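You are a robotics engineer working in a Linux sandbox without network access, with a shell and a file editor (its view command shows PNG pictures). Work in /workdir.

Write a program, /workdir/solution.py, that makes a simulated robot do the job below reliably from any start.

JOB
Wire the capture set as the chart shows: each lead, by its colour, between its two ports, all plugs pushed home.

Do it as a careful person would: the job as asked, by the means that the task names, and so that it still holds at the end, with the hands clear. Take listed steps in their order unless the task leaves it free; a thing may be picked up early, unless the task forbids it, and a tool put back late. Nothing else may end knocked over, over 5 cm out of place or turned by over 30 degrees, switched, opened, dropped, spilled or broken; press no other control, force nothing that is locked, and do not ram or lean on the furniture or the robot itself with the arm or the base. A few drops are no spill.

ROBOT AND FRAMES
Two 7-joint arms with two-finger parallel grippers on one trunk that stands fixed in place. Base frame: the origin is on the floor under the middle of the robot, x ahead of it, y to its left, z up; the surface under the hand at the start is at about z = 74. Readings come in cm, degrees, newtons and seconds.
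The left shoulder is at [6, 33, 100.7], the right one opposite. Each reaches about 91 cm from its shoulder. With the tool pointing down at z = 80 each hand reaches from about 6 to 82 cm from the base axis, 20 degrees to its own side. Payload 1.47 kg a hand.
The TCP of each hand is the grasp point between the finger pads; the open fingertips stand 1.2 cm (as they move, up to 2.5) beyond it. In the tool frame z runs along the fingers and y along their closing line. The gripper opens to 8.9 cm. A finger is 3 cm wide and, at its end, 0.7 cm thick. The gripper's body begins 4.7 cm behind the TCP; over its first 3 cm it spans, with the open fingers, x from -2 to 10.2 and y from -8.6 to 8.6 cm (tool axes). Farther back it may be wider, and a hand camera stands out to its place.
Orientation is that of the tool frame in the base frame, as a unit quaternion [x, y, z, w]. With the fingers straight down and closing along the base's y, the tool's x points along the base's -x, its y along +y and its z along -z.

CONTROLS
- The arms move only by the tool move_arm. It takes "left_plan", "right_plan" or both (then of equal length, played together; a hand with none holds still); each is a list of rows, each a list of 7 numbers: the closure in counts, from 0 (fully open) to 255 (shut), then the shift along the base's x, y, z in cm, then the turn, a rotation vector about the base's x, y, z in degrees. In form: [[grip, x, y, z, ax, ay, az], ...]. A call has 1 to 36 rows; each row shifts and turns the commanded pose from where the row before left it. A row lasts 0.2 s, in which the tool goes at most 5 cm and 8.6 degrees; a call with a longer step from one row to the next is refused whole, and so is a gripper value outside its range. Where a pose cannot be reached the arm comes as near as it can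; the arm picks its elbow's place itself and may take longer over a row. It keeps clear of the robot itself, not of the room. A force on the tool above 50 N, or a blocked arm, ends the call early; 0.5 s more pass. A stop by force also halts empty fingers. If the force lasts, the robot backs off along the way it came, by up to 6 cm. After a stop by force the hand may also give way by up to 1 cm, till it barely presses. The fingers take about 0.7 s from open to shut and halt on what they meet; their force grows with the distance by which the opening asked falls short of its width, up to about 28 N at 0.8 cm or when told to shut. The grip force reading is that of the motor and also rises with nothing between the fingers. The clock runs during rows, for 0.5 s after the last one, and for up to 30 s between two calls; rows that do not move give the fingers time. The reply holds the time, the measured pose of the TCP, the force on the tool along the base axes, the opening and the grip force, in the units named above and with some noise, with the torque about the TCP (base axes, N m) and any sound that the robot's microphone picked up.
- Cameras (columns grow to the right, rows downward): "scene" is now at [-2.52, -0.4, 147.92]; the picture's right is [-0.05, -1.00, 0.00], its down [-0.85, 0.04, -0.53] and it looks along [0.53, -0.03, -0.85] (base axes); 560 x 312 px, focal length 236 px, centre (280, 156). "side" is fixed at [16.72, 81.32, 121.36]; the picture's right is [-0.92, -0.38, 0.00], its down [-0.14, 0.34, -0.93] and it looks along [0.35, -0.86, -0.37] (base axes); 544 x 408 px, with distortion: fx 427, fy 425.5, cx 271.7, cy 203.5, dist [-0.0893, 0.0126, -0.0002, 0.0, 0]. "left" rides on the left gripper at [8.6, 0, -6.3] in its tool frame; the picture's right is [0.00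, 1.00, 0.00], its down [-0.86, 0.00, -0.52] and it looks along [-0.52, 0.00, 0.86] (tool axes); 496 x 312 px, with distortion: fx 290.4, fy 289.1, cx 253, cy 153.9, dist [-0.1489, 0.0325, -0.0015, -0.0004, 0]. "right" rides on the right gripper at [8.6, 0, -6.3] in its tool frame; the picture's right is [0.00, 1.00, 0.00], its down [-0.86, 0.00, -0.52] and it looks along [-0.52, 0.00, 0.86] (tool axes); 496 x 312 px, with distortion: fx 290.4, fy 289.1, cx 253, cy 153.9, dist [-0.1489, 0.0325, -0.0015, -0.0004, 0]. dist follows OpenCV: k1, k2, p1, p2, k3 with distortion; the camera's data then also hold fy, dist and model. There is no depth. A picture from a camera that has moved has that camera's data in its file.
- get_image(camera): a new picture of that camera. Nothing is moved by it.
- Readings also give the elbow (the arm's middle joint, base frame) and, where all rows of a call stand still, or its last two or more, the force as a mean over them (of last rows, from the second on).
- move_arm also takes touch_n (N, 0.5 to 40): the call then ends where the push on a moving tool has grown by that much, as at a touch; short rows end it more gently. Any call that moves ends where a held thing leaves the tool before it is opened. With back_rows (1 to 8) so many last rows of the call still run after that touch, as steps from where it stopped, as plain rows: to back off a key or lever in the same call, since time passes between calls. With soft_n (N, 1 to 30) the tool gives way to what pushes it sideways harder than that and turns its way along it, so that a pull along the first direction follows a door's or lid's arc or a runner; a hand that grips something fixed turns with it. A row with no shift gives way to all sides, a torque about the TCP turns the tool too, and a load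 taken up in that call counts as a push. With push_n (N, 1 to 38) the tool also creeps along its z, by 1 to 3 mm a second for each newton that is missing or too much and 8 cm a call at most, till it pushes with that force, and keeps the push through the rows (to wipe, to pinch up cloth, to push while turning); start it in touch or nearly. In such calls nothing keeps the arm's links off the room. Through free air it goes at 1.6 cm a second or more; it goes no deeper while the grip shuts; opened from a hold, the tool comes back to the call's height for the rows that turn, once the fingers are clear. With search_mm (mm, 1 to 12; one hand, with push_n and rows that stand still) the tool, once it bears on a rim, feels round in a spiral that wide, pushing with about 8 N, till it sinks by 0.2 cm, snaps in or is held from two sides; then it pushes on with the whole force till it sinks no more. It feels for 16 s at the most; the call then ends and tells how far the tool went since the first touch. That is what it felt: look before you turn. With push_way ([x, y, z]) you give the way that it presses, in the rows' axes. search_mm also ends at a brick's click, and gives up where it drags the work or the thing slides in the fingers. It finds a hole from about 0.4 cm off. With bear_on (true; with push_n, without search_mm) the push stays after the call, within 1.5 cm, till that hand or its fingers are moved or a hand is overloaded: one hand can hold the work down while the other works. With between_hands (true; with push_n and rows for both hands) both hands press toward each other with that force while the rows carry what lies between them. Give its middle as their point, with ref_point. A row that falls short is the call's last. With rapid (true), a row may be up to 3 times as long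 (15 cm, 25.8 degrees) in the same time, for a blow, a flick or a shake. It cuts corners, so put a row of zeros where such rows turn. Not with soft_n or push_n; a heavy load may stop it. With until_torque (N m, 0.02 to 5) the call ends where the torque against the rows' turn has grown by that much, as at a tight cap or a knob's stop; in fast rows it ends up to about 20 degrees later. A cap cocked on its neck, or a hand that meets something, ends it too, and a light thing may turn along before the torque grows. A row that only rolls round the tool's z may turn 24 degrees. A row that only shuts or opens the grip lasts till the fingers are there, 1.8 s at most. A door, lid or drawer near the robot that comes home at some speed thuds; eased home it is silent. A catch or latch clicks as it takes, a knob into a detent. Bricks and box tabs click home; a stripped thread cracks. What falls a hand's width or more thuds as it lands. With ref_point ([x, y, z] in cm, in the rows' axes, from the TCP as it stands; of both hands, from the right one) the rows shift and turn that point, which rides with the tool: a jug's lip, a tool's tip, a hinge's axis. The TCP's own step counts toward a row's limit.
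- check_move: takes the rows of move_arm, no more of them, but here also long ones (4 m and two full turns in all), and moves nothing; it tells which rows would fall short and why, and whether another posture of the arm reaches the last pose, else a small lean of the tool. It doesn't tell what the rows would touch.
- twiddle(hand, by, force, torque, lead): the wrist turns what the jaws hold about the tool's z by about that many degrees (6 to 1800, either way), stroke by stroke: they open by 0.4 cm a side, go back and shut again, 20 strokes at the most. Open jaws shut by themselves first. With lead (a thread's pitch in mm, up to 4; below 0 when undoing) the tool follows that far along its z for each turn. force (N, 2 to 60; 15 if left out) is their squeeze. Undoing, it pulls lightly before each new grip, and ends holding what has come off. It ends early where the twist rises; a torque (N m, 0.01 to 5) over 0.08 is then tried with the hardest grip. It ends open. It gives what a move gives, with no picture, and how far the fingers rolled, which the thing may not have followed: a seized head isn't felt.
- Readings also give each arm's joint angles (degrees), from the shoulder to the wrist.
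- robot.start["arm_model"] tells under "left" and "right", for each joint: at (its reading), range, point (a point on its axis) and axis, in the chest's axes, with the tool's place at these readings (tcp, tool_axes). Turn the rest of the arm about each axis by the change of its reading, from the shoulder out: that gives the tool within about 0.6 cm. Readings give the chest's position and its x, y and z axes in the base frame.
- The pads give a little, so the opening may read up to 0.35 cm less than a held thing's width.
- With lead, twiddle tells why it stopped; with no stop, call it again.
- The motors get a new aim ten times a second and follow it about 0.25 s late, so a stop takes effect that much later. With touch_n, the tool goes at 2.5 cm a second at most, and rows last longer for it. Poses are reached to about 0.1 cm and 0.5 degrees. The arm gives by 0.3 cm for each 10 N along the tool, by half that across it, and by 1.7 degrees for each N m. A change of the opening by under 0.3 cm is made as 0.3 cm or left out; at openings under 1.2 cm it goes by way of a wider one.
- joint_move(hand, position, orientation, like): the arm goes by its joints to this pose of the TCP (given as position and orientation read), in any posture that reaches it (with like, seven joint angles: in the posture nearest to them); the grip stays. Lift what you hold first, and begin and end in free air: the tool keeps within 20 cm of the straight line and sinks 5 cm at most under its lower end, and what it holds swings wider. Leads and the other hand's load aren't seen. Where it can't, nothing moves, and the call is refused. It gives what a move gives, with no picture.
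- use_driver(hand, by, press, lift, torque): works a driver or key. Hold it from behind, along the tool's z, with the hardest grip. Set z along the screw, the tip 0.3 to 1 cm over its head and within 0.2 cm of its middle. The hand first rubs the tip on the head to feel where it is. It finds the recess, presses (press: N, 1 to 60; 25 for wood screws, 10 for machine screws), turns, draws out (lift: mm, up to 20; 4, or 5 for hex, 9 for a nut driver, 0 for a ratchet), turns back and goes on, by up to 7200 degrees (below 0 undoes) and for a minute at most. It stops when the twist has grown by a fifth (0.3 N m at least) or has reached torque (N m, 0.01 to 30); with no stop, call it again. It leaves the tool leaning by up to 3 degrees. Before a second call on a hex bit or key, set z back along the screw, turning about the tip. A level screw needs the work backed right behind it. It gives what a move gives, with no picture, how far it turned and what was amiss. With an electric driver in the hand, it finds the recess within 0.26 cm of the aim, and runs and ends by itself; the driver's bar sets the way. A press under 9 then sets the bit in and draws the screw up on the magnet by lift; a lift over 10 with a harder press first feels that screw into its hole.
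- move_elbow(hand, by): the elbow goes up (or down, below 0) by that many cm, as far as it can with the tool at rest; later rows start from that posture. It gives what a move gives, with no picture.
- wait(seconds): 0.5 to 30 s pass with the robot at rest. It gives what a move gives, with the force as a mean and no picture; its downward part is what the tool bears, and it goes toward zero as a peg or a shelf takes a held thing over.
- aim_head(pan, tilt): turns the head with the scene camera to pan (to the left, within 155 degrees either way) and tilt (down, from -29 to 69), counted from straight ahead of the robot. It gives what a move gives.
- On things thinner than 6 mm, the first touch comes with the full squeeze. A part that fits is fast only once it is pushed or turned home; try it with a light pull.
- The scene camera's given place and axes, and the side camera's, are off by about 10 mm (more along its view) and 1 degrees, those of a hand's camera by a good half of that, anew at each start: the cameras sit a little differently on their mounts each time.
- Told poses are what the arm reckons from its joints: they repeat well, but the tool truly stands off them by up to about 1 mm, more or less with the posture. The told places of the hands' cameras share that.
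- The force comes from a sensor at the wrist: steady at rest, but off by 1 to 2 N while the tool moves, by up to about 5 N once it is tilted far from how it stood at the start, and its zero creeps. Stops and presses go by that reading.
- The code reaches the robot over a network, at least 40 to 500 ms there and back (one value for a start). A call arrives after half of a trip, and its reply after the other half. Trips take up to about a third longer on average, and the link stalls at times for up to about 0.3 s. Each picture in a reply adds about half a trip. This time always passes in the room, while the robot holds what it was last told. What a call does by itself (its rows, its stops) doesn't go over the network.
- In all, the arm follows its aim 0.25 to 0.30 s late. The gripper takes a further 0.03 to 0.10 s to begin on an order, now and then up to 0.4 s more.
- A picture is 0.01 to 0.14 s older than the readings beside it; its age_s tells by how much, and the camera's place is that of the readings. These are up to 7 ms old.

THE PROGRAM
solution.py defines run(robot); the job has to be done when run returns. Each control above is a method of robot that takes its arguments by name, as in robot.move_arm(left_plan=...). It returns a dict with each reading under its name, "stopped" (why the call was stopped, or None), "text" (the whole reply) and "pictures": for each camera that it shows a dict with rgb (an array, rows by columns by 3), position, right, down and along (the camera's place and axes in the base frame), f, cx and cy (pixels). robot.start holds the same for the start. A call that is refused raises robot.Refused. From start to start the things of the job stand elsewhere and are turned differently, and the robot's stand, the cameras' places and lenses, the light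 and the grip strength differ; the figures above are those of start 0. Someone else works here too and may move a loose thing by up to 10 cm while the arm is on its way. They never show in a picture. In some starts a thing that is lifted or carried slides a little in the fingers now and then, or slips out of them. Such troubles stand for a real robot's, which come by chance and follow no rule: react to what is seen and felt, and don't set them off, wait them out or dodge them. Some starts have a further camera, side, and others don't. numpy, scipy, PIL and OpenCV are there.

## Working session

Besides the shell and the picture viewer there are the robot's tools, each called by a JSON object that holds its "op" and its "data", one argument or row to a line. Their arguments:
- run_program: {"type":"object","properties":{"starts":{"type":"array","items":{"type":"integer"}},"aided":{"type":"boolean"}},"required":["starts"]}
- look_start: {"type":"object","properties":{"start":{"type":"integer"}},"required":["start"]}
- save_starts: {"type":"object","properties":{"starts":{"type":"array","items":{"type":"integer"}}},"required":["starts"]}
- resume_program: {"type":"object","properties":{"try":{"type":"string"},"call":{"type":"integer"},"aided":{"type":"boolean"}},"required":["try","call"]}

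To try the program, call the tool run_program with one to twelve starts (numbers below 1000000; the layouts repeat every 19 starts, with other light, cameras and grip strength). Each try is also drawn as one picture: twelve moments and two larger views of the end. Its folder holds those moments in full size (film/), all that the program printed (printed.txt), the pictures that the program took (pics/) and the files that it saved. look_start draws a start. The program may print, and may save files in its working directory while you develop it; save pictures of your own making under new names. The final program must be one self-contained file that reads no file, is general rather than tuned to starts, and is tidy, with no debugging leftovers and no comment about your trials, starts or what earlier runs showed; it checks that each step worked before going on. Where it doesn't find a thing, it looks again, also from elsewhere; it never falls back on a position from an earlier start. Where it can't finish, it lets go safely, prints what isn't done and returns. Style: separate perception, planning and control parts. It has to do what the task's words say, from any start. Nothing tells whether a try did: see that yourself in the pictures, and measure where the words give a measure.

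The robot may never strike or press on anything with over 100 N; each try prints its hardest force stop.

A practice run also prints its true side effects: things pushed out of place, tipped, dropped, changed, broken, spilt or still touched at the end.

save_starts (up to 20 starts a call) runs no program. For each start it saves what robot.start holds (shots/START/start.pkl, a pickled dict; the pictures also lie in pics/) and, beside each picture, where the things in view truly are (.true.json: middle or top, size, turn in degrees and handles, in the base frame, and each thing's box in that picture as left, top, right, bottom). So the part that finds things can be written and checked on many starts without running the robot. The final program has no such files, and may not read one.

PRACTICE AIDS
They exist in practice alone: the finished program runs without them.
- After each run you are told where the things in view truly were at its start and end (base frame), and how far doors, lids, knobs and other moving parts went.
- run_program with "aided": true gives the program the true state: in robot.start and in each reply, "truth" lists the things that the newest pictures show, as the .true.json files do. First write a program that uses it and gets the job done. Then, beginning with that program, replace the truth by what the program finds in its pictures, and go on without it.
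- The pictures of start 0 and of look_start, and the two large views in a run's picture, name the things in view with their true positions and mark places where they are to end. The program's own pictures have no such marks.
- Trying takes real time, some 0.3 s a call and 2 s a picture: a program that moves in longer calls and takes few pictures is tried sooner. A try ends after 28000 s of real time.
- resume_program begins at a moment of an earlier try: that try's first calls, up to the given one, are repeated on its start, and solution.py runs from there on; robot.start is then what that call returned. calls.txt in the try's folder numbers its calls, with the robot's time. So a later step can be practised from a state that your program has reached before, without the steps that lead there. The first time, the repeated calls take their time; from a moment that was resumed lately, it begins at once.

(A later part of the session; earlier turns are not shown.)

```bash
cd /workdir; wc -l src/*; cat src/g_job.py
```

```text
  106 src/a_head.py
  168 src/b_camera.py
  122 src/c_ports.py
  371 src/d_leads.py
  526 src/e_plan.py
  245 src/f_arm.py
  507 src/g_job.py
 2045 total
# ======================================================================================
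# Control: looking
# ======================================================================================

HOVER = 8.0


class Scene:
    """What is known of the bench, and the looks that find it out."""

    def __init__(self, robot):
        self.bench = Bench(NOMINAL_TABLE)
        self.hands = Hands(robot, self.bench)
        self.face = None
        self.row = []
        self.felt_offsets, self.correction = [np.zeros(3)], np.zeros(3)
        self.ports = {}
        self.leads = {}
        self.crossings = {}

    @property
    def unwired(self):
        return [colour for colour, ports in self.ports.items() if not all(port.filled for port in ports)]

    @property
    def clutter(self):
        return self.bench.clutter(self.leads.values()) & (self.bench.cells[..., 0] > self.face - 30)

    def look_down(self, x, y, height=42.0):
        """Maps the bench from above a point."""
        place = np.array([x, y, self.bench.height + height])
        arm = self.hands.go(camera_pose(place, 0, 3), camera_pose(place, 180, -3))
        self.bench.update(arm.view(past_the_fingers(*arm.pictures_open_and_shut())), place, 0.85 * height)

    def feel_bench(self):
        """Takes the bench's height from a touch at a bare spot."""
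        room = self.bench.distance_to(self.bench.bare < 0.5)
        spots = placed(patch((-22, -14), (-12, 12), 1), [self.face, 0, self.bench.height], 0)
        spot = spots[self.bench.read(room, spots).argmax()]
        arm = self.hands.go(*((spot + UP * (FINGERTIP + 3), tool_rotation(yaw)) for yaw in (0, 180)), gap=1.5)
        arm.grip(0)
        if not arm.feel_to((spot + UP * (FINGERTIP - 3), arm.rotation)):
            raise Setback("the bench was not felt")
        self.bench.set_height(arm.position[2] - FINGERTIP)

    def look_ahead(self, back, y, height, pitch):
        pose = np.array([self.face - back, y, self.bench.height + height]), tool_rotation(0, pitch)
        return self.hands.go(pose, gap=FULLY_OPEN)

    def learn_wiring(self, middle):
        """Reads the chart and finds the ports that it speaks of, looking about a y."""
        for back, aside in ((13, 2), (10, 0), (14, 8), (12, -5), (18, 2)):
            chart = read_chart(self.look_ahead(back, middle + aside, 31, 58).picture())
            if chart:
                break
        else:
            raise Setback("the chart could not be read")
        for back, stands in ((8, (26, 14, 2, -10, -22)), (9, (-36, -26, -16, -6, 4, 14, 24, 34))):
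            views = [self.look_ahead(back, middle + aside, 15, 32).view() for aside in stands]
            face = find_face(views, self.bench.height, self.face + np.arange(-3, 2, 0.25))
            row = find_ports(views, face, self.bench.height, 2 * len(chart))
            if row and all(row[k].is_round == KINDS[colour].round_port for colour in chart for k in chart[colour]):
                self.face, self.row, self.bench.front = face, row, face - BENCH_DEPTH
                self.ports = {colour: [row[k] for k in chart[colour]] for colour in chart}
                return
        raise Setback("the ports were not found")

    def get_bearings(self):
        """Finds the bench, the chart and the ports."""
        for arm in self.hands.arms:
            self.hands.park(arm)
        self.look_down(40, 0, 46)
        self.face = self.bench.back_edge()
        leads = filter(None, (find_lead(self.bench, colour) for colour in KINDS))
        middle = np.mean([plug.centre[1] for lead in leads for plug in lead.plugs] or [0])
        self.feel_bench()
        self.learn_wiring(middle)
        self.look_down(self.face - 19, self.row[-1].place[1] - 12)
        self.look_down(self.face - 19, self.row[0].place[1] - 8)

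    def correct_ports(self, offset):
        """Takes in by how much a port was felt to be off its place, and shifts all ports to suit, as far
        as that is more than a plug's play."""
        self.felt_offsets.append(self.correction + offset)
        typical = np.median(self.felt_offsets, axis=0)
        shift = typical - np.clip(typical, -0.06, 0.06) - self.correction
        self.correction = self.correction + shift
        DEBUG.append(('felt', offset, self.correction))
        for port in self.row:
            port.place, port.leeway = port.place + shift, port.leeway + shift[0]

    def survey(self, y):
        """Finds every lead that is not wired yet, looking first above a y, then from elsewhere."""
        middle = np.mean([port.place[1] for port in self.row]) - 5
        first = np.clip(y, middle - 22, middle + 8)
        for back, y, height in ((19, first, 42), (19, middle - 22, 42), (19, middle + 14, 42), (15, first, 32),
                                (27, first, 40), (24, middle, 36), (14, middle + 14, 32), (14, middle - 10, 32)):
            with contextlib.suppress(Setback):
                self.look_down(self.face - back, y, height)
            found = {colour: find_lead(self.bench, colour) for colour in self.unwired}
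            self.leads = {colour: lead for colour, lead in found.items() if lead}
            if len(self.leads) == len(found):
                break
        for colour in found.keys() - self.leads.keys():
            if not any(port.filled for port in self.ports[colour]) and (lead := find_lead(self.bench, colour, heaped=True)):
                self.leads[colour] = lead
        for colour, lead in self.leads.items():
            for port in self.ports[colour]:
                if min(np.linalg.norm((plug.centre - port.place)[:2]) for plug in lead.plugs) > 4:
                    port.set_filled(False)

    def look_at_crossing(self, first, second):
        """The colours of the upper and the lower of two leads that meet; both ways round if they are woven."""
        points = meeting_points(first, second)
        place = (points.min(0) + points.max(0)) / 2 + UP * 25
        view = self.hands.go(camera_pose(place, 0, 0), camera_pose(place, 180, 0), gap=FULLY_OPEN).view()
        return {(upper.colour, lower.colour) for upper, lower in ((first, second), (second, first))
                if lies_under(view, lower, upper)}

    def covers(self):
        """The colours of the upper and the lower lead wherever two loose ones cross."""
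        for pair in itertools.combinations(sorted(self.leads), 2):
            first, second = (self.leads[colour] for colour in pair)
            if not len(meeting_points(first, second)):
                self.crossings.pop(pair, None)
            elif pair not in self.crossings:
                with contextlib.suppress(Setback):
                    self.crossings[pair] = self.look_at_crossing(first, second)
                    DEBUG.append(('cross', pair, self.crossings[pair]))
        return set().union(*self.crossings.values())

    def forget(self, lead):
        """Drops what is known of how a lead lies."""
        self.bench.forget(lead)
        self.crossings = {pair: order for pair, order in self.crossings.items() if lead.colour not in pair}


# ======================================================================================
# Control: moving a lead
# ======================================================================================

Way = collections.namedtuple("Way", "cost arm pinch course posture")
MOST_WAYS_TRIED = 150


def choose_way(scene, lead, move, arms, gone=()):
    """The best way for one of these arms to make a move with a lead, once the leads of some colours are
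    gone; None if there is none."""
    clutter, options, best = scene.clutter, [], None
    from_clutter = scene.bench.distance_to(clutter)
    from_others = scene.bench.room_among(clutter, set(KINDS) - {lead.colour, *gone})
    for pinch in find_pinches(scene.bench, lead, from_clutter, from_others, move.most_off_middle):
        alike = any(abs(wrap(pinch.yaw - other.yaw)) < 90 and np.linalg.norm(pinch.point - other.point) < 0.8
                    for other in options)
        if not alike and any(move.reached(arm.side, pinch.point) for arm in arms):
            options.append(pinch)
    candidates = []
    for pinch in options[:24]:
        for cost, course in move.courses(lead, pinch, scene.bench, from_clutter):
            end, turn = course[-1][-1]
            cost += pinch.cost + overhead_cost(scene.bench, from_clutter, end, tool_yaw(turn), pinch.gap)
            candidates += [Way(cost + 0.2 * arm.parked, arm, pinch, course, None)
                           for arm in arms if move.reached(arm.side, pinch.point)]
    for way in sorted(candidates, key=lambda way: way.cost)[:MOST_WAYS_TRIED]:
        if way.cost >= (best.cost if best else 10):
            break
        down, (peel, over, lay) = way.pinch.pose(0), way.course
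        posture, effort = way.arm.kinematics.course([scene.hands.above(down), down, peel[-1], *over, *lay[::3]])
        if effort < 100 and not (best and best.cost < way.cost + effort / 40):
            best = way._replace(cost=way.cost + effort / 40, posture=posture)
    return best


def take_cable(arm, pinch):
    """Feels down to the bench on both sides of a cable and shuts the fingers on it."""
    arm.glide(pinch.pose(2.5), step=2)
    arm.feel_to(pinch.pose(-0.5))
    DEBUG.append(('down', arm.position - pinch.pose(0)[0]))
    arm.shift(UP * 0.08)
    arm.grip(0)
    DEBUG.append(('gap', arm.gap))
    if not 0.1 < arm.gap < 0.5:
        raise Setback("the fingers did not get the cable alone")


def move_lead(scene, lead, move, way):
    """Looks at a lead's cable from near by, takes it, and brings the lead to lie as the move has it."""
    arm = way.arm
    for _ in range(3):
        seen_from = way.pinch
        scene.hands.bring(arm, seen_from.pose(HOVER), way.posture, FULLY_OPEN)
        view = arm.view()
        scene.bench.update(view, seen_from.point, 5.5)
        lead = followed(view, lead, seen_from.point)
        if not lead:
            raise Setback("the lead is not where it was seen")
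        scene.leads[lead.colour] = lead
        way = choose_way(scene, lead, move, [arm])
        if not way:
            raise Setback("the fingers find no room at the cable")
        if np.linalg.norm(way.pinch.point - seen_from.point) < 2.5 and abs(wrap(way.pinch.yaw - seen_from.yaw)) < 50:
            break
    else:
        raise Setback("there is no steady place to take the cable")
    DEBUG.append(('pinch', arm.side, way.pinch.point, way.pinch.yaw, way.pinch.gap, way.pinch.off_middle, float(way.pinch.cost)))
    scene.hands.bring(arm, way.pinch.pose(HOVER), way.posture, way.pinch.gap)
    take_cable(arm, way.pinch)
    scene.forget(lead)
    peel, over, lay = way.course
    with arm.holding(move.way_back(lead, way.pinch)):
        arm.glide(*peel, step=2, within=4)
        arm.glide(*over, step=2, rest=4, within=4)
    arm.glide(*lay[:-1], step=1.5, within=2)
    arm.feel_to(lay[-1], step=0.4, force=6)
    arm.grip(2.2)
    arm.shift(UP * 3, step=1.5)


# ======================================================================================
# Control: plugging in
# ======================================================================================

OVERTRAVEL = 0.6
INSERTION_TILTS = (0.5, -3, 4, -6.5, 7.5)


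def raised(pose, height, back=0.0):
    return pose[0] + [-back, 0, height], pose[1]


def tilted(pose, pivot, angle):
    """A pose that faces along x, turned nose up about a point."""
    turn = Rotation.from_euler("y", -angle, degrees=True)
    return pivot + turn.apply(pose[0] - pivot), turn * pose[1]


def take_plug(arm, plug, pose):
    """Comes down on a plug and shuts the fingers on it. Returns by how much the grasp is higher than
    meant, as it is where a finger comes to rest on a cable."""
    arm.glide(raised(pose, 2), step=2)
    if arm.feel_to(pose, step=0.25, force=4):
        arm.shift(UP * 0.06)
    high = arm.position[2] - pose[0][2]
    if high > 0.5:
        raise Setback("the fingers met something beside the plug")
    arm.grip(0)
    DEBUG.append(('gap', arm.gap, high))
    if abs(arm.gap - plug.kind.width) > 0.22:
        raise Setback("the fingers did not get the plug squarely")
    return high


def release_plug(arm, plug, home):
    """Lets go of a plug in its port and goes to where the camera sees it well."""
    arm.grip(plug.kind.width + 0.8)
    arm.glide(raised((arm.position, home[1]), 3, back=0.5), raised(home, HOVER, back=1), step=1.5, rest=1)


def hover_over_port(scene, colour, port):
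    return scene.hands.go(raised(home_grasp(colour, port), HOVER, back=1), gap=KINDS[colour].width + 0.8)


def unplug(scene, colour, port):
    """Draws a plug out of its port and puts it down on the bench."""
    plug, home = seated_plug(colour, port), home_grasp(colour, port)
    spot = plug_grasp(free_spot(scene.bench, colour, port))
    arm = hover_over_port(scene, colour, port)
    out = standing_out(arm.view(), colour, port)
    if out is not None:
        take_plug(arm, plug, raised(home, 0, back=out))
        arm.glide(raised(home, 0, back=3), step=0.5)
        arm.glide(raised(home, 2, back=5), raised(spot, 3), step=2)
        arm.feel_to(spot)
        arm.grip(plug.kind.width + 0.8)
        arm.shift(UP * 3, step=1.5)
    port.set_filled(False)


def see_home(scene, arm, colour, port, pushed):
    """Looks at a port from above and pushes its plug on until it is home; tells whether it had to.
    Right after a push, a plug is home if it has snapped in and is seen close to the port's face."""
    plug, home = seated_plug(colour, port), home_grasp(colour, port)
    for pushes in range(4):
        out = standing_out(arm.view(), colour, port)
        if out is None:
            port.set_filled(False)
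            raise Setback(f"the {colour} plug is not in its port")
        if (pushed or pushes) and (port.snapped and out < 0.35 or pushes > 1 and out < 0.2):
            port.leeway = max(out + 0.1, 0.2)
        if out < port.leeway:
            return pushes > 0
        if pushes < 3:
            take_plug(arm, plug, raised(home, 0, back=out))
            arm.prepare_push()
            arm.push(home[0][0] + OVERTRAVEL)
            port.snapped |= arm.heard_snap
            release_plug(arm, plug, home)
    unplug(scene, colour, port)
    raise Setback(f"the {colour} plug does not go home")


def insert(arm, kind, port, home):
    """Pushes the plug that is held before a port into it until it snaps in, and returns by how much that
    was off the place aimed at. A plug that is held up at the rim feels round for the hole; one that jams
    inside is drawn back and tried again with its tip raised or lowered."""
    for tilt in INSERTION_TILTS:
        pose = tilted(home, port.place, tilt)
        arm.feel_to(raised(pose, 0, back=kind.tip + 0.4), step=0.3, force=6)
        farthest, rim = pose[0][0] + OVERTRAVEL, pose[0][0] - kind.tip + 0.1
        DEBUG.append(('tilt', tilt, pose[0]))
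        arm.prepare_push()
        arm.push(farthest, rim)
        if not arm.heard_snap and arm.position[0] < rim + 0.15:
            arm.feel_for_hole()
            arm.push(farthest)
        if arm.heard_snap:
            return arm.position - pose[0]
        arm.shift([-kind.tip - 1, 0, 0], step=0.5)
    raise Setback("the plug does not go into its port")


def approach_plug(scene, colour, plug, home):
    """Brings the hand that can take a plug home over it, looking at it from the side on the way;
    returns the arm and the plug as it truly lies."""
    pose = plug_grasp(plug)
    between = [(pose[0] + (home[0] - pose[0]) * share + UP * 6, tool_rotation(wrap(plug.yaw) * (1 - share), PLUG_PITCH))
               for share in (0.33, 0.67)]
    from_clutter = scene.bench.distance_to(scene.clutter)
    looks = {aside: raised((pose[0] + aside * heading(plug.yaw + 90), pose[1]), HOVER + 2) for aside in (13, -13, 9, -9, 0)}
    room = {aside: scene.bench.read(from_clutter, look[0][None])[0] for aside, look in looks.items()}
    for aside in sorted(looks, key=lambda aside: -abs(aside) - 0.1 * room[aside]):
        ways = scene.hands.ways([[looks[aside], pose, *between, home]]) if room[aside] > 6.5 or not aside else []
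        if ways:
            break
    else:
        raise Setback(f"no hand reaches both the {colour} plug and its port")
    arm, _, posture = ways[0]
    scene.hands.bring(arm, looks[aside], posture, plug.kind.width + PLUG_PLAY)
    from_the_side = arm.view()
    arm.glide(raised(pose, HOVER), rest=1)
    from_above = arm.view()
    fitted, amiss = fit_plug(from_above, colour, plug)
    pitch = find_pitch([from_above, from_the_side], colour, fitted) if aside else 0.0
    DEBUG.append(('stereo', aside, pitch))
    if pitch:
        fitted, amiss = fit_plug(from_above, colour, replace(fitted, pitch=pitch).resting_on(scene.bench.height))
    DEBUG.append(('fit', arm.side, fitted.centre, fitted.yaw, amiss, fitted.centre - plug.centre))
    if amiss > 0.3:
        raise Setback(f"the {colour} plug is not where it was seen")
    return arm, fitted


def plug_in(scene, lead, plug, port):
    """Takes a loose plug to its port and pushes it home."""
    home = home_grasp(lead.colour, port)
    arm, plug = approach_plug(scene, lead.colour, plug, home)
    held_home = raised(home, take_plug(arm, plug, plug_grasp(plug)))
    scene.forget(lead)
    with arm.holding([raised(arm.pose, 7), raised(arm.pose, 2)]):
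        arm.glide(raised(arm.pose, 1, back=0.7), raised(arm.pose, 7, back=1),
                  raised(held_home, 5, back=plug.kind.tip + 2.9), step=2)
        arm.glide(raised(held_home, 0, back=plug.kind.tip + 1.4), step=1.5)
        scene.correct_ports(insert(arm, plug.kind, port, held_home))
    port.set_filled(True, snapped=True)
    release_plug(arm, plug, home_grasp(lead.colour, port))
    see_home(scene, arm, lead.colour, port, pushed=True)


def inspect(scene):
    """Looks at every port; tells whether all plugs were found home without another push."""
    colours = {port: colour for colour, ports in scene.ports.items() for port in ports}
    return not any([see_home(scene, hover_over_port(scene, colours[port], port), colours[port], port, pushed=False)
                    for port in scene.row])


# ======================================================================================
# Control: the job
# ======================================================================================

MOST_STEPS = 70
MOST_SETBACKS_IN_A_ROW = 12


class Job:
    """Looks, plans one step, does it, and looks again, until every plug is home."""

    def __init__(self, robot):
        self.scene = Scene(robot)
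        self.moves, self.failures = collections.Counter(), collections.Counter()
        self.last_moves = {}
        self.deed, self.changed_y = (None, "look"), 0.0
        self.done = False

    def surcharges(self):
        """What makes deeds dearer: that they have failed, or that a lead has been moved often."""
        dearer = collections.Counter({deed: count ** 2 for deed, count in self.failures.items()})
        dearer.update({(colour, "move"): 0.5 * (count - 1) for colour, count in self.moves.items()})
        return dearer

    def plan(self):
        """The lead to go on with, where it is to go and, for a move, the way to make it: the first step
        of the cheapest order that the arms can carry out. A lead's last move is not repeated, as it would
        end the same way."""
        scene = self.scene
        order = Order(scene.bench, scene.leads, scene.ports, scene.row, scene.clutter, scene.covers(), self.surcharges())
        for colour, move in self.last_moves.items():
            order.bar((colour, HERE), move, within=1)
        while True:
            run = order.best()
            ways = {(lie, move): choose_way(scene, order.shape(lie), move, scene.hands.arms, scene.leads if k else ())
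                    for k, (lie, move) in enumerate(run) if move != WIRED and not isinstance(lie[1], Site)}
            if all(ways.values()):
                return order.shape(run[0][0]), run[0][1], ways.get(run[0])
            for step in ways:
                if not ways[step]:
                    DEBUG.append(('barred', _show((step[0][0], step[1]))))
                    order.bar(*step, within=5)

    def wire(self, lead, plug, port):
        self.deed, self.changed_y = (lead.colour, "wire"), lead.middle[1]
        self.last_moves.pop(lead.colour, None)
        plug_in(self.scene, lead, plug, port)

    def move(self, lead, move, way):
        self.deed, self.changed_y = (lead.colour, type(move)), lead.middle[1]
        try:
            move_lead(self.scene, lead, move, way)
        except Setback:
            self.scene.bench.shun(way.pinch.point)
            raise
        self.changed_y = move.outcome(lead).area[:, 1].mean()
        self.moves[lead.colour] += 1
        self.last_moves[lead.colour] = move
        for deed in ("wire", Site, Tug):
            del self.failures[lead.colour, deed]

    def finish(self, colour, filled, empty):
        """Wires the second plug of a lead; where that can't be done, takes the first one out again."""
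        lead = self.scene.leads.get(colour)
        if lead and self.failures[colour, "wire"] < 3:
            self.wire(lead, max(lead.plugs, key=lambda plug: np.linalg.norm(plug.centre - filled.place)), empty)
        else:
            self.deed, self.changed_y = (colour, "unplug"), filled.place[1]
            unplug(self.scene, colour, filled)

    def work_on_leads(self):
        """Finishes a lead that is half wired, or else does the first step of the cheapest order."""
        scene = self.scene
        scene.survey(self.changed_y)
        for colour in scene.unwired:
            empty, other = sorted(scene.ports[colour], key=lambda port: port.filled)
            if other.filled:
                self.finish(colour, other, empty)
                return
        if not scene.leads:
            raise Setback("no loose lead is to be seen")
        lead, move, way = self.plan()
        if move == WIRED:
            self.wire(lead, *first_move(lead, scene.ports[lead.colour])[1:])
        else:
            self.move(lead, move, way)

    def step(self):
        self.deed = None, "look"
        if not self.scene.ports:
            self.scene.get_bearings()
            self.changed_y = np.mean([port.place[1] for port in self.scene.row])
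        elif self.scene.unwired:
            self.work_on_leads()
        else:
            self.done = inspect(self.scene)
        del self.failures[self.deed]
        self.scene.bench.shunned[:] = False

    def work(self):
        setbacks = 0
        for _ in range(MOST_STEPS):
            try:
                self.step()
                setbacks = 0
            except Exception as trouble:  # a refused call or a senseless picture is a setback like any other
                print(f"Setback: {trouble}.")
                setbacks += 1
                self.failures[self.deed] += 1
                self.scene.crossings.clear()
                self.scene.hands.let_go()
            if self.done or setbacks >= MOST_SETBACKS_IN_A_ROW:
                return

    def leave(self):
        """Takes both hands clear and tells how the job stands."""
        for arm in self.scene.hands.arms:
            with contextlib.suppress(Setback):
                self.scene.hands.park(arm)
        unwired = self.scene.unwired if self.scene.ports else list(KINDS)
        if self.done:
            print("Done: all plugs were seen home in their ports.")
        elif unwired:
            print(f"Not done: these leads are not wired: {', '.join(unwired)}.")
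        else:
            print("Not done: not every plug was seen to be home.")


def run(robot):
    job = Job(robot)
    job.work()
    job.leave()
```

```bash
cd /workdir; cat src/f_arm.py; awk '$1>=400 && $1<=475' runs/032_start1055/notes.txt | cut -c1-260
```

```text
# ======================================================================================
# Control: the arms
# ======================================================================================

MOST_PUSH = 20.0


class Setback(Exception):
    """A step did not work; the job may go on after a fresh look."""


class Arm:
    """One arm with its gripper and its camera."""

    def __init__(self, robot, side):
        self.robot, self.side, self.reading = robot, side, robot.start
        self.kinematics = Kinematics(side, robot.start)
        self.closure = 0.0
        self.parked = self.heard_snap = False
        self.idle_force = np.zeros(3)
        self.mount_error = self.bench_chroma = None

    @property
    def position(self):
        return np.array(self.reading[f"{self.side}_position"])

    @property
    def rotation(self):
        return Rotation.from_quat(self.reading[f"{self.side}_orientation"])

    @property
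    def pose(self):
        return self.position, self.rotation

    @property
    def gap(self):
        return self.reading[f"{self.side}_finger_gap"]

    @property
    def force(self):
        force = self.reading.get(f"{self.side}_mean force", self.reading[f"{self.side}_contact_force"])
        return force - self.idle_force

    def row(self, shift=(0, 0, 0), swing=(0, 0, 0)):
        return [self.closure, *map(float, shift), *map(float, swing)]

    def still(self, count):
        return [self.row()] * count

    def rows(self, poses, step):
        """Rows that lead through the poses in straight lines."""
        rows = []
        for start, end in itertools.pairwise([self.pose, *poses]):
            count, shift, swing = glide_steps(start, end, step, 8)
            rows += [self.row(shift, swing)] * count
        return rows

    def play(self, rows, **options):
        """Plays rows; returns why they were stopped, if they were."""
        self.parked = False
        for first in range(0, len(rows), 36):
            self.reading = self.robot.move_arm(**{f"{self.side}_plan": rows[first:first + 36]}, **options)
            self.heard_snap |= "snap" in str(self.reading.get("heard"))
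            if self.reading["stopped"]:
                return self.reading["stopped"]
        return None

    def glide(self, *poses, step=3.0, rest=0, within=0.8):
        """Goes through poses in free air, and has to end within that distance of the last."""
        stopped = self.play(self.rows(poses, step) + self.still(rest))
        if not stopped and np.linalg.norm(self.position - poses[-1][0]) > within / 3:
            stopped = self.play(self.rows(poses[-1:], step) + self.still(rest))
        if stopped or np.linalg.norm(self.position - poses[-1][0]) > within:
            raise Setback(f"the {self.side} hand did not get where it was sent: {stopped or 'out of reach'}")

    def shift(self, by, step=3.0):
        """Goes by that much in free air, or as far as it can."""
        stopped = self.play(self.rows([(self.position + by, self.rotation)], step))
        if stopped:
            raise Setback(f"the {self.side} hand was stopped: {stopped}")

    def feel_to(self, pose, step=0.2, force=3.0):
        """Goes slowly to a pose; tells whether it touched something on the way."""
        return bool(self.play(self.rows([pose], step), touch_n=force))

    def grip(self, gap):
        closure = float(np.interp(gap, [0, 1.56, 2.63, 3.67, 5.38, FULLY_OPEN], [255, 210, 180, 150, 100, 0]))
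        if closure != self.closure:
            self.closure = closure
            self.play(self.still(2))

    @contextlib.contextmanager
    def holding(self, way_back):
        """While this lasts, a setback puts what is still held back where it was taken, by way of these poses."""
        origin = self.pose
        try:
            yield
        except Setback:
            self.play(self.still(4))
            if self.gap > 0.1:
                up = np.r_[self.position[:2], max(self.position[2], way_back[0][0][2])], self.rotation
                if not self.play(self.rows([up, *way_back], 1.5)):
                    self.feel_to(origin, step=0.3)
            raise

    def prepare_push(self):
        """Takes the force at rest as zero and begins to listen for a snap."""
        self.play(self.still(3))
        self.idle_force = self.idle_force + self.force
        self.heard_snap = False

    def push(self, farthest, rim=-np.inf):
        """Pushes the held plug along x in small steps, giving way to the sides, until it snaps, bears the
        most force, is at the farthest x, or is held up before the rim's x. Then it eases off."""
        aim = self.position
        for _ in range(16):
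            shift = np.r_[np.clip(0.08 * (MOST_PUSH + 2 + self.force[0]), 0.1, 0.35), 0.05 * self.force[1:]]
            stopped = self.play([self.row(shift)] + self.still(2))
            aim, x, push = aim + shift, self.position[0], -self.force[0]
            DEBUG.append(('   step', self.position - [farthest - 0.6, 0, 0], self.force.round(), self.heard_snap))
            if stopped or self.heard_snap or x > farthest or push > (MOST_PUSH if x > rim else MOST_PUSH / 2):
                break
        self.play(([] if stopped else [self.row(self.position - aim)]) + self.still(2))
        DEBUG.append(('   eased', self.force.round()))

    def feel_for_hole(self):
        self.play(self.still(3), push_n=9, push_way=[1, 0, 0], search_mm=5)
        DEBUG.append(('search', self.position, self.force, self.reading.get(f'the {self.side} tool went since the first touch'), (self.reading['stopped'] or '')[28:90]))

    def is_near(self, pose, posture):
        """Whether a short glide brings the arm to a pose, and about into a posture."""
        postures = np.array([self.reading[f"{self.side}_joint angles"], posture])
        own, wished = self.kinematics.follow(self.kinematics.follow(postures, pose), pose)
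        return not self.parked and np.linalg.norm(self.position - pose[0]) < 8 and np.abs(own - wished).max() < 7

    def travel(self, pose, posture=None):
        """Goes by the joints to a pose high above the bench; tells whether there was a way."""
        like = self.kinematics.course([pose])[0] if posture is None else posture
        try:
            self.reading = self.robot.joint_move(hand=self.side, position=pose[0].tolist(),
                                                 orientation=pose[1].as_quat().tolist(), like=like.tolist())
        except self.robot.Refused:
            return False
        self.parked = False
        if self.reading["stopped"]:
            raise Setback(f"the {self.side} arm was stopped: {self.reading['stopped']}")
        return True

    def picture(self):
        return self.robot.get_image(camera=self.side)["pictures"][self.side]

    def pictures_open_and_shut(self):
        pictures = {}
        for gap in (0, FULLY_OPEN) if self.closure > 127 else (FULLY_OPEN, 0):
            self.grip(gap)
            pictures[gap] = self.picture()
        return pictures[FULLY_OPEN], pictures[0]

    def view(self, picture=None):
        return View(picture or self.picture(), self.mount_error, self.bench_chroma)


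class Hands:
    """The two arms: one works at a time, while the other waits high up at its own side."""

    def __init__(self, robot, bench):
        self.arms = [Arm(robot, side) for side in SIDES]
        self.bench = bench

    def above(self, pose):
        """The pose, raised to where the hand passes over everything on the bench."""
        return np.array([*pose[0][:2], max(pose[0][2], self.bench.height + 19)]), pose[1]

    def travel(self, arm, pose, posture=None):
        """Takes an arm to a high pose, if need be by way of a place over the middle of the bench."""
        rise = self.above(arm.pose)[0] - arm.position
        if rise[2] > 1:
            arm.shift(rise)
        if not arm.travel(pose, posture):
            between = np.array([40, 12 * SIDES[arm.side], self.bench.height + 36]), tool_rotation(45 * SIDES[arm.side])
            if not (arm.travel(between) and arm.travel(pose, posture)):
                raise Setback(f"the {arm.side} arm found no way")

    def park(self, arm):
        if not arm.parked:
            self.travel(arm, (np.array([27.0, 42 * SIDES[arm.side], 136]), tool_rotation(70 * SIDES[arm.side])))
            arm.parked = True

    def ways(self, courses):
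        """The ways to go through one of these courses of poses, the easiest first: each an arm, the
        course's number and the posture to begin in."""
        found = []
        for arm, (number, poses) in itertools.product(self.arms, enumerate(courses)):
            posture, effort = arm.kinematics.course([self.above(poses[0]), *poses])
            if effort < 100:
                found.append((effort + 15 * arm.parked, arm, number, posture))
        return [way[1:] for way in sorted(found, key=lambda way: way[0])]

    def bring(self, arm, pose, posture, gap=None):
        """Brings an arm to a pose from above, with the other one out of its way and the fingers at a gap."""
        for other in self.arms:
            if other is not arm:
                self.park(other)
        if arm.mount_error is None:
            self.calibrate(arm)
        if gap:
            arm.grip(gap)
        if not arm.is_near(pose, posture):
            self.travel(arm, self.above(pose), posture)
        if np.linalg.norm(arm.position - pose[0]) > 0.3 or (pose[1] * arm.rotation.inv()).magnitude() > 0.03:
            arm.glide(pose, rest=1)

    def go(self, *poses, gap=None):
        """Brings the arm that does it most easily to one of these poses, and returns that arm."""
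        for arm, number, posture in self.ways([[pose] for pose in poses]):
            with contextlib.suppress(Setback):
                self.bring(arm, poses[number], posture, gap)
                return arm
        raise Setback("no arm gets to that place")

    def calibrate(self, arm):
        """Learns how an arm's camera sits and what colour the bench has in it, with the fingers seen
        against the bench."""
        for x, y in ((36, 0), (33, 8), (39, -8), (31, -14)):
            pose = np.array([x, y, self.bench.height + 34]), tool_rotation(0, -40)
            self.travel(arm, pose)
            pictures = arm.pictures_open_and_shut()
            error = find_mount_error(*pictures)
            if error is not None:
                arm.mount_error = error - told_mount_error(pictures[0], arm.pose)
                DEBUG.append(('mount', arm.side, error, arm.mount_error[2]))
                arm.bench_chroma = bench_colour(past_the_fingers(*pictures), pose[0] - UP * 34)
                return
        raise Setback(f"the {arm.side} camera does not show its fingers clearly")

    def let_go(self):
        """Whatever went wrong: opens the fingers if they hold something, and gets clear."""
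        for arm in self.arms:
            if not arm.parked:
                arm.play(arm.still(1))
                if arm.closure == 255:
                    arm.grip(arm.gap + 1.0)
                arm.play(arm.rows([self.above(arm.pose)], 2))


 402  764.4 survey g:[[50, -25, 0], [39, -15, 36]]
 402  764.4 == PLUG green [ 39.3 -15.3] 36 -> -5.1
 409  775.5 stereo 13 0.00
 409  775.5 fit left [ 39.12 -15.21  74.49] 37.37 0.01 [-0.18  0.09  0.  ]
 412  782.1 gap 1.20 0.05
 415  788.9 tilt 0.50 [47.74 -5.15 79.36]
 417  791.7    step [-1.45 -5.23 79.41] [-0. -0.  0.] False
 418  793.2    step [-1.14 -5.19 79.32] [-1.  1. -1.] False
 419  794.6    step [-0.85 -5.09 79.28] [-4.  2. -0.] False
 420  796.1    step [-0.75 -5.08 79.28] [-6.  2.  0.] False
 421  797.5    step [-0.46 -5.04 79.28] [-6.  1. -0.] False
 422  799.0    step [-0.33 -5.08 79.29] [-11.   3.   2.] False
 423  800.4    step [-0.24 -5.07 79.32] [-13.   1.   2.] False
 424  801.8 HEARD snap
 424  801.8    step [ 0.2  -5.05 79.31] [-11.  -1.  -0.] True
 425  803.3    eased [-1. -1. -1.]
 425  803.3 felt [ 0.17  0.08 -0.09] [0. 0. 0.]
 428  807.2 seat -0.03 -0.06 -0.05 0.01
 428  807.2 == INSPECT
 431  812.5 HEARD pop, pop
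 433  813.9 seat 0.02 -0.01 -0.03 0.03
 436  817.2 seat 0.09 -0.07 0.06 0.07
 441  823.1 seat -0.02 -0.10 1.43 0.05
 446  828.9 seat -0.01 -0.09 -0.19 0.00
 448  830.9 seat -1.58 0.22 20.52 0.65
 448  830.9 !! Setback: the yellow plug is not in its port.
 462  851.8 survey y:[[47, -7, -18], [50, 7, 24]]
 462  851.8 23.62 1 Y
 462  851.8 == PLUG yellow [47.  -7.2] -18 -> -14.3
 468  864.4 stereo -13 -31.50
 468  864.4 fit right [46.66 -6.65 75.3 ] -14.62 0.10 [-0.34  0.55  0.81]
 469  867.1 STOP stopped in row 4 (right hand): the force on the tool passed its limit at 50 N (the readings are from after the stop); the commanded pose is now the measured one
 469  867.1 !! Setback: the right hand did not get where it was sent: stopped in row 4 (right hand): the force on the tool passed its limit at 50 N (the readings are from after the stop); the commanded pose is now the measured one.
```

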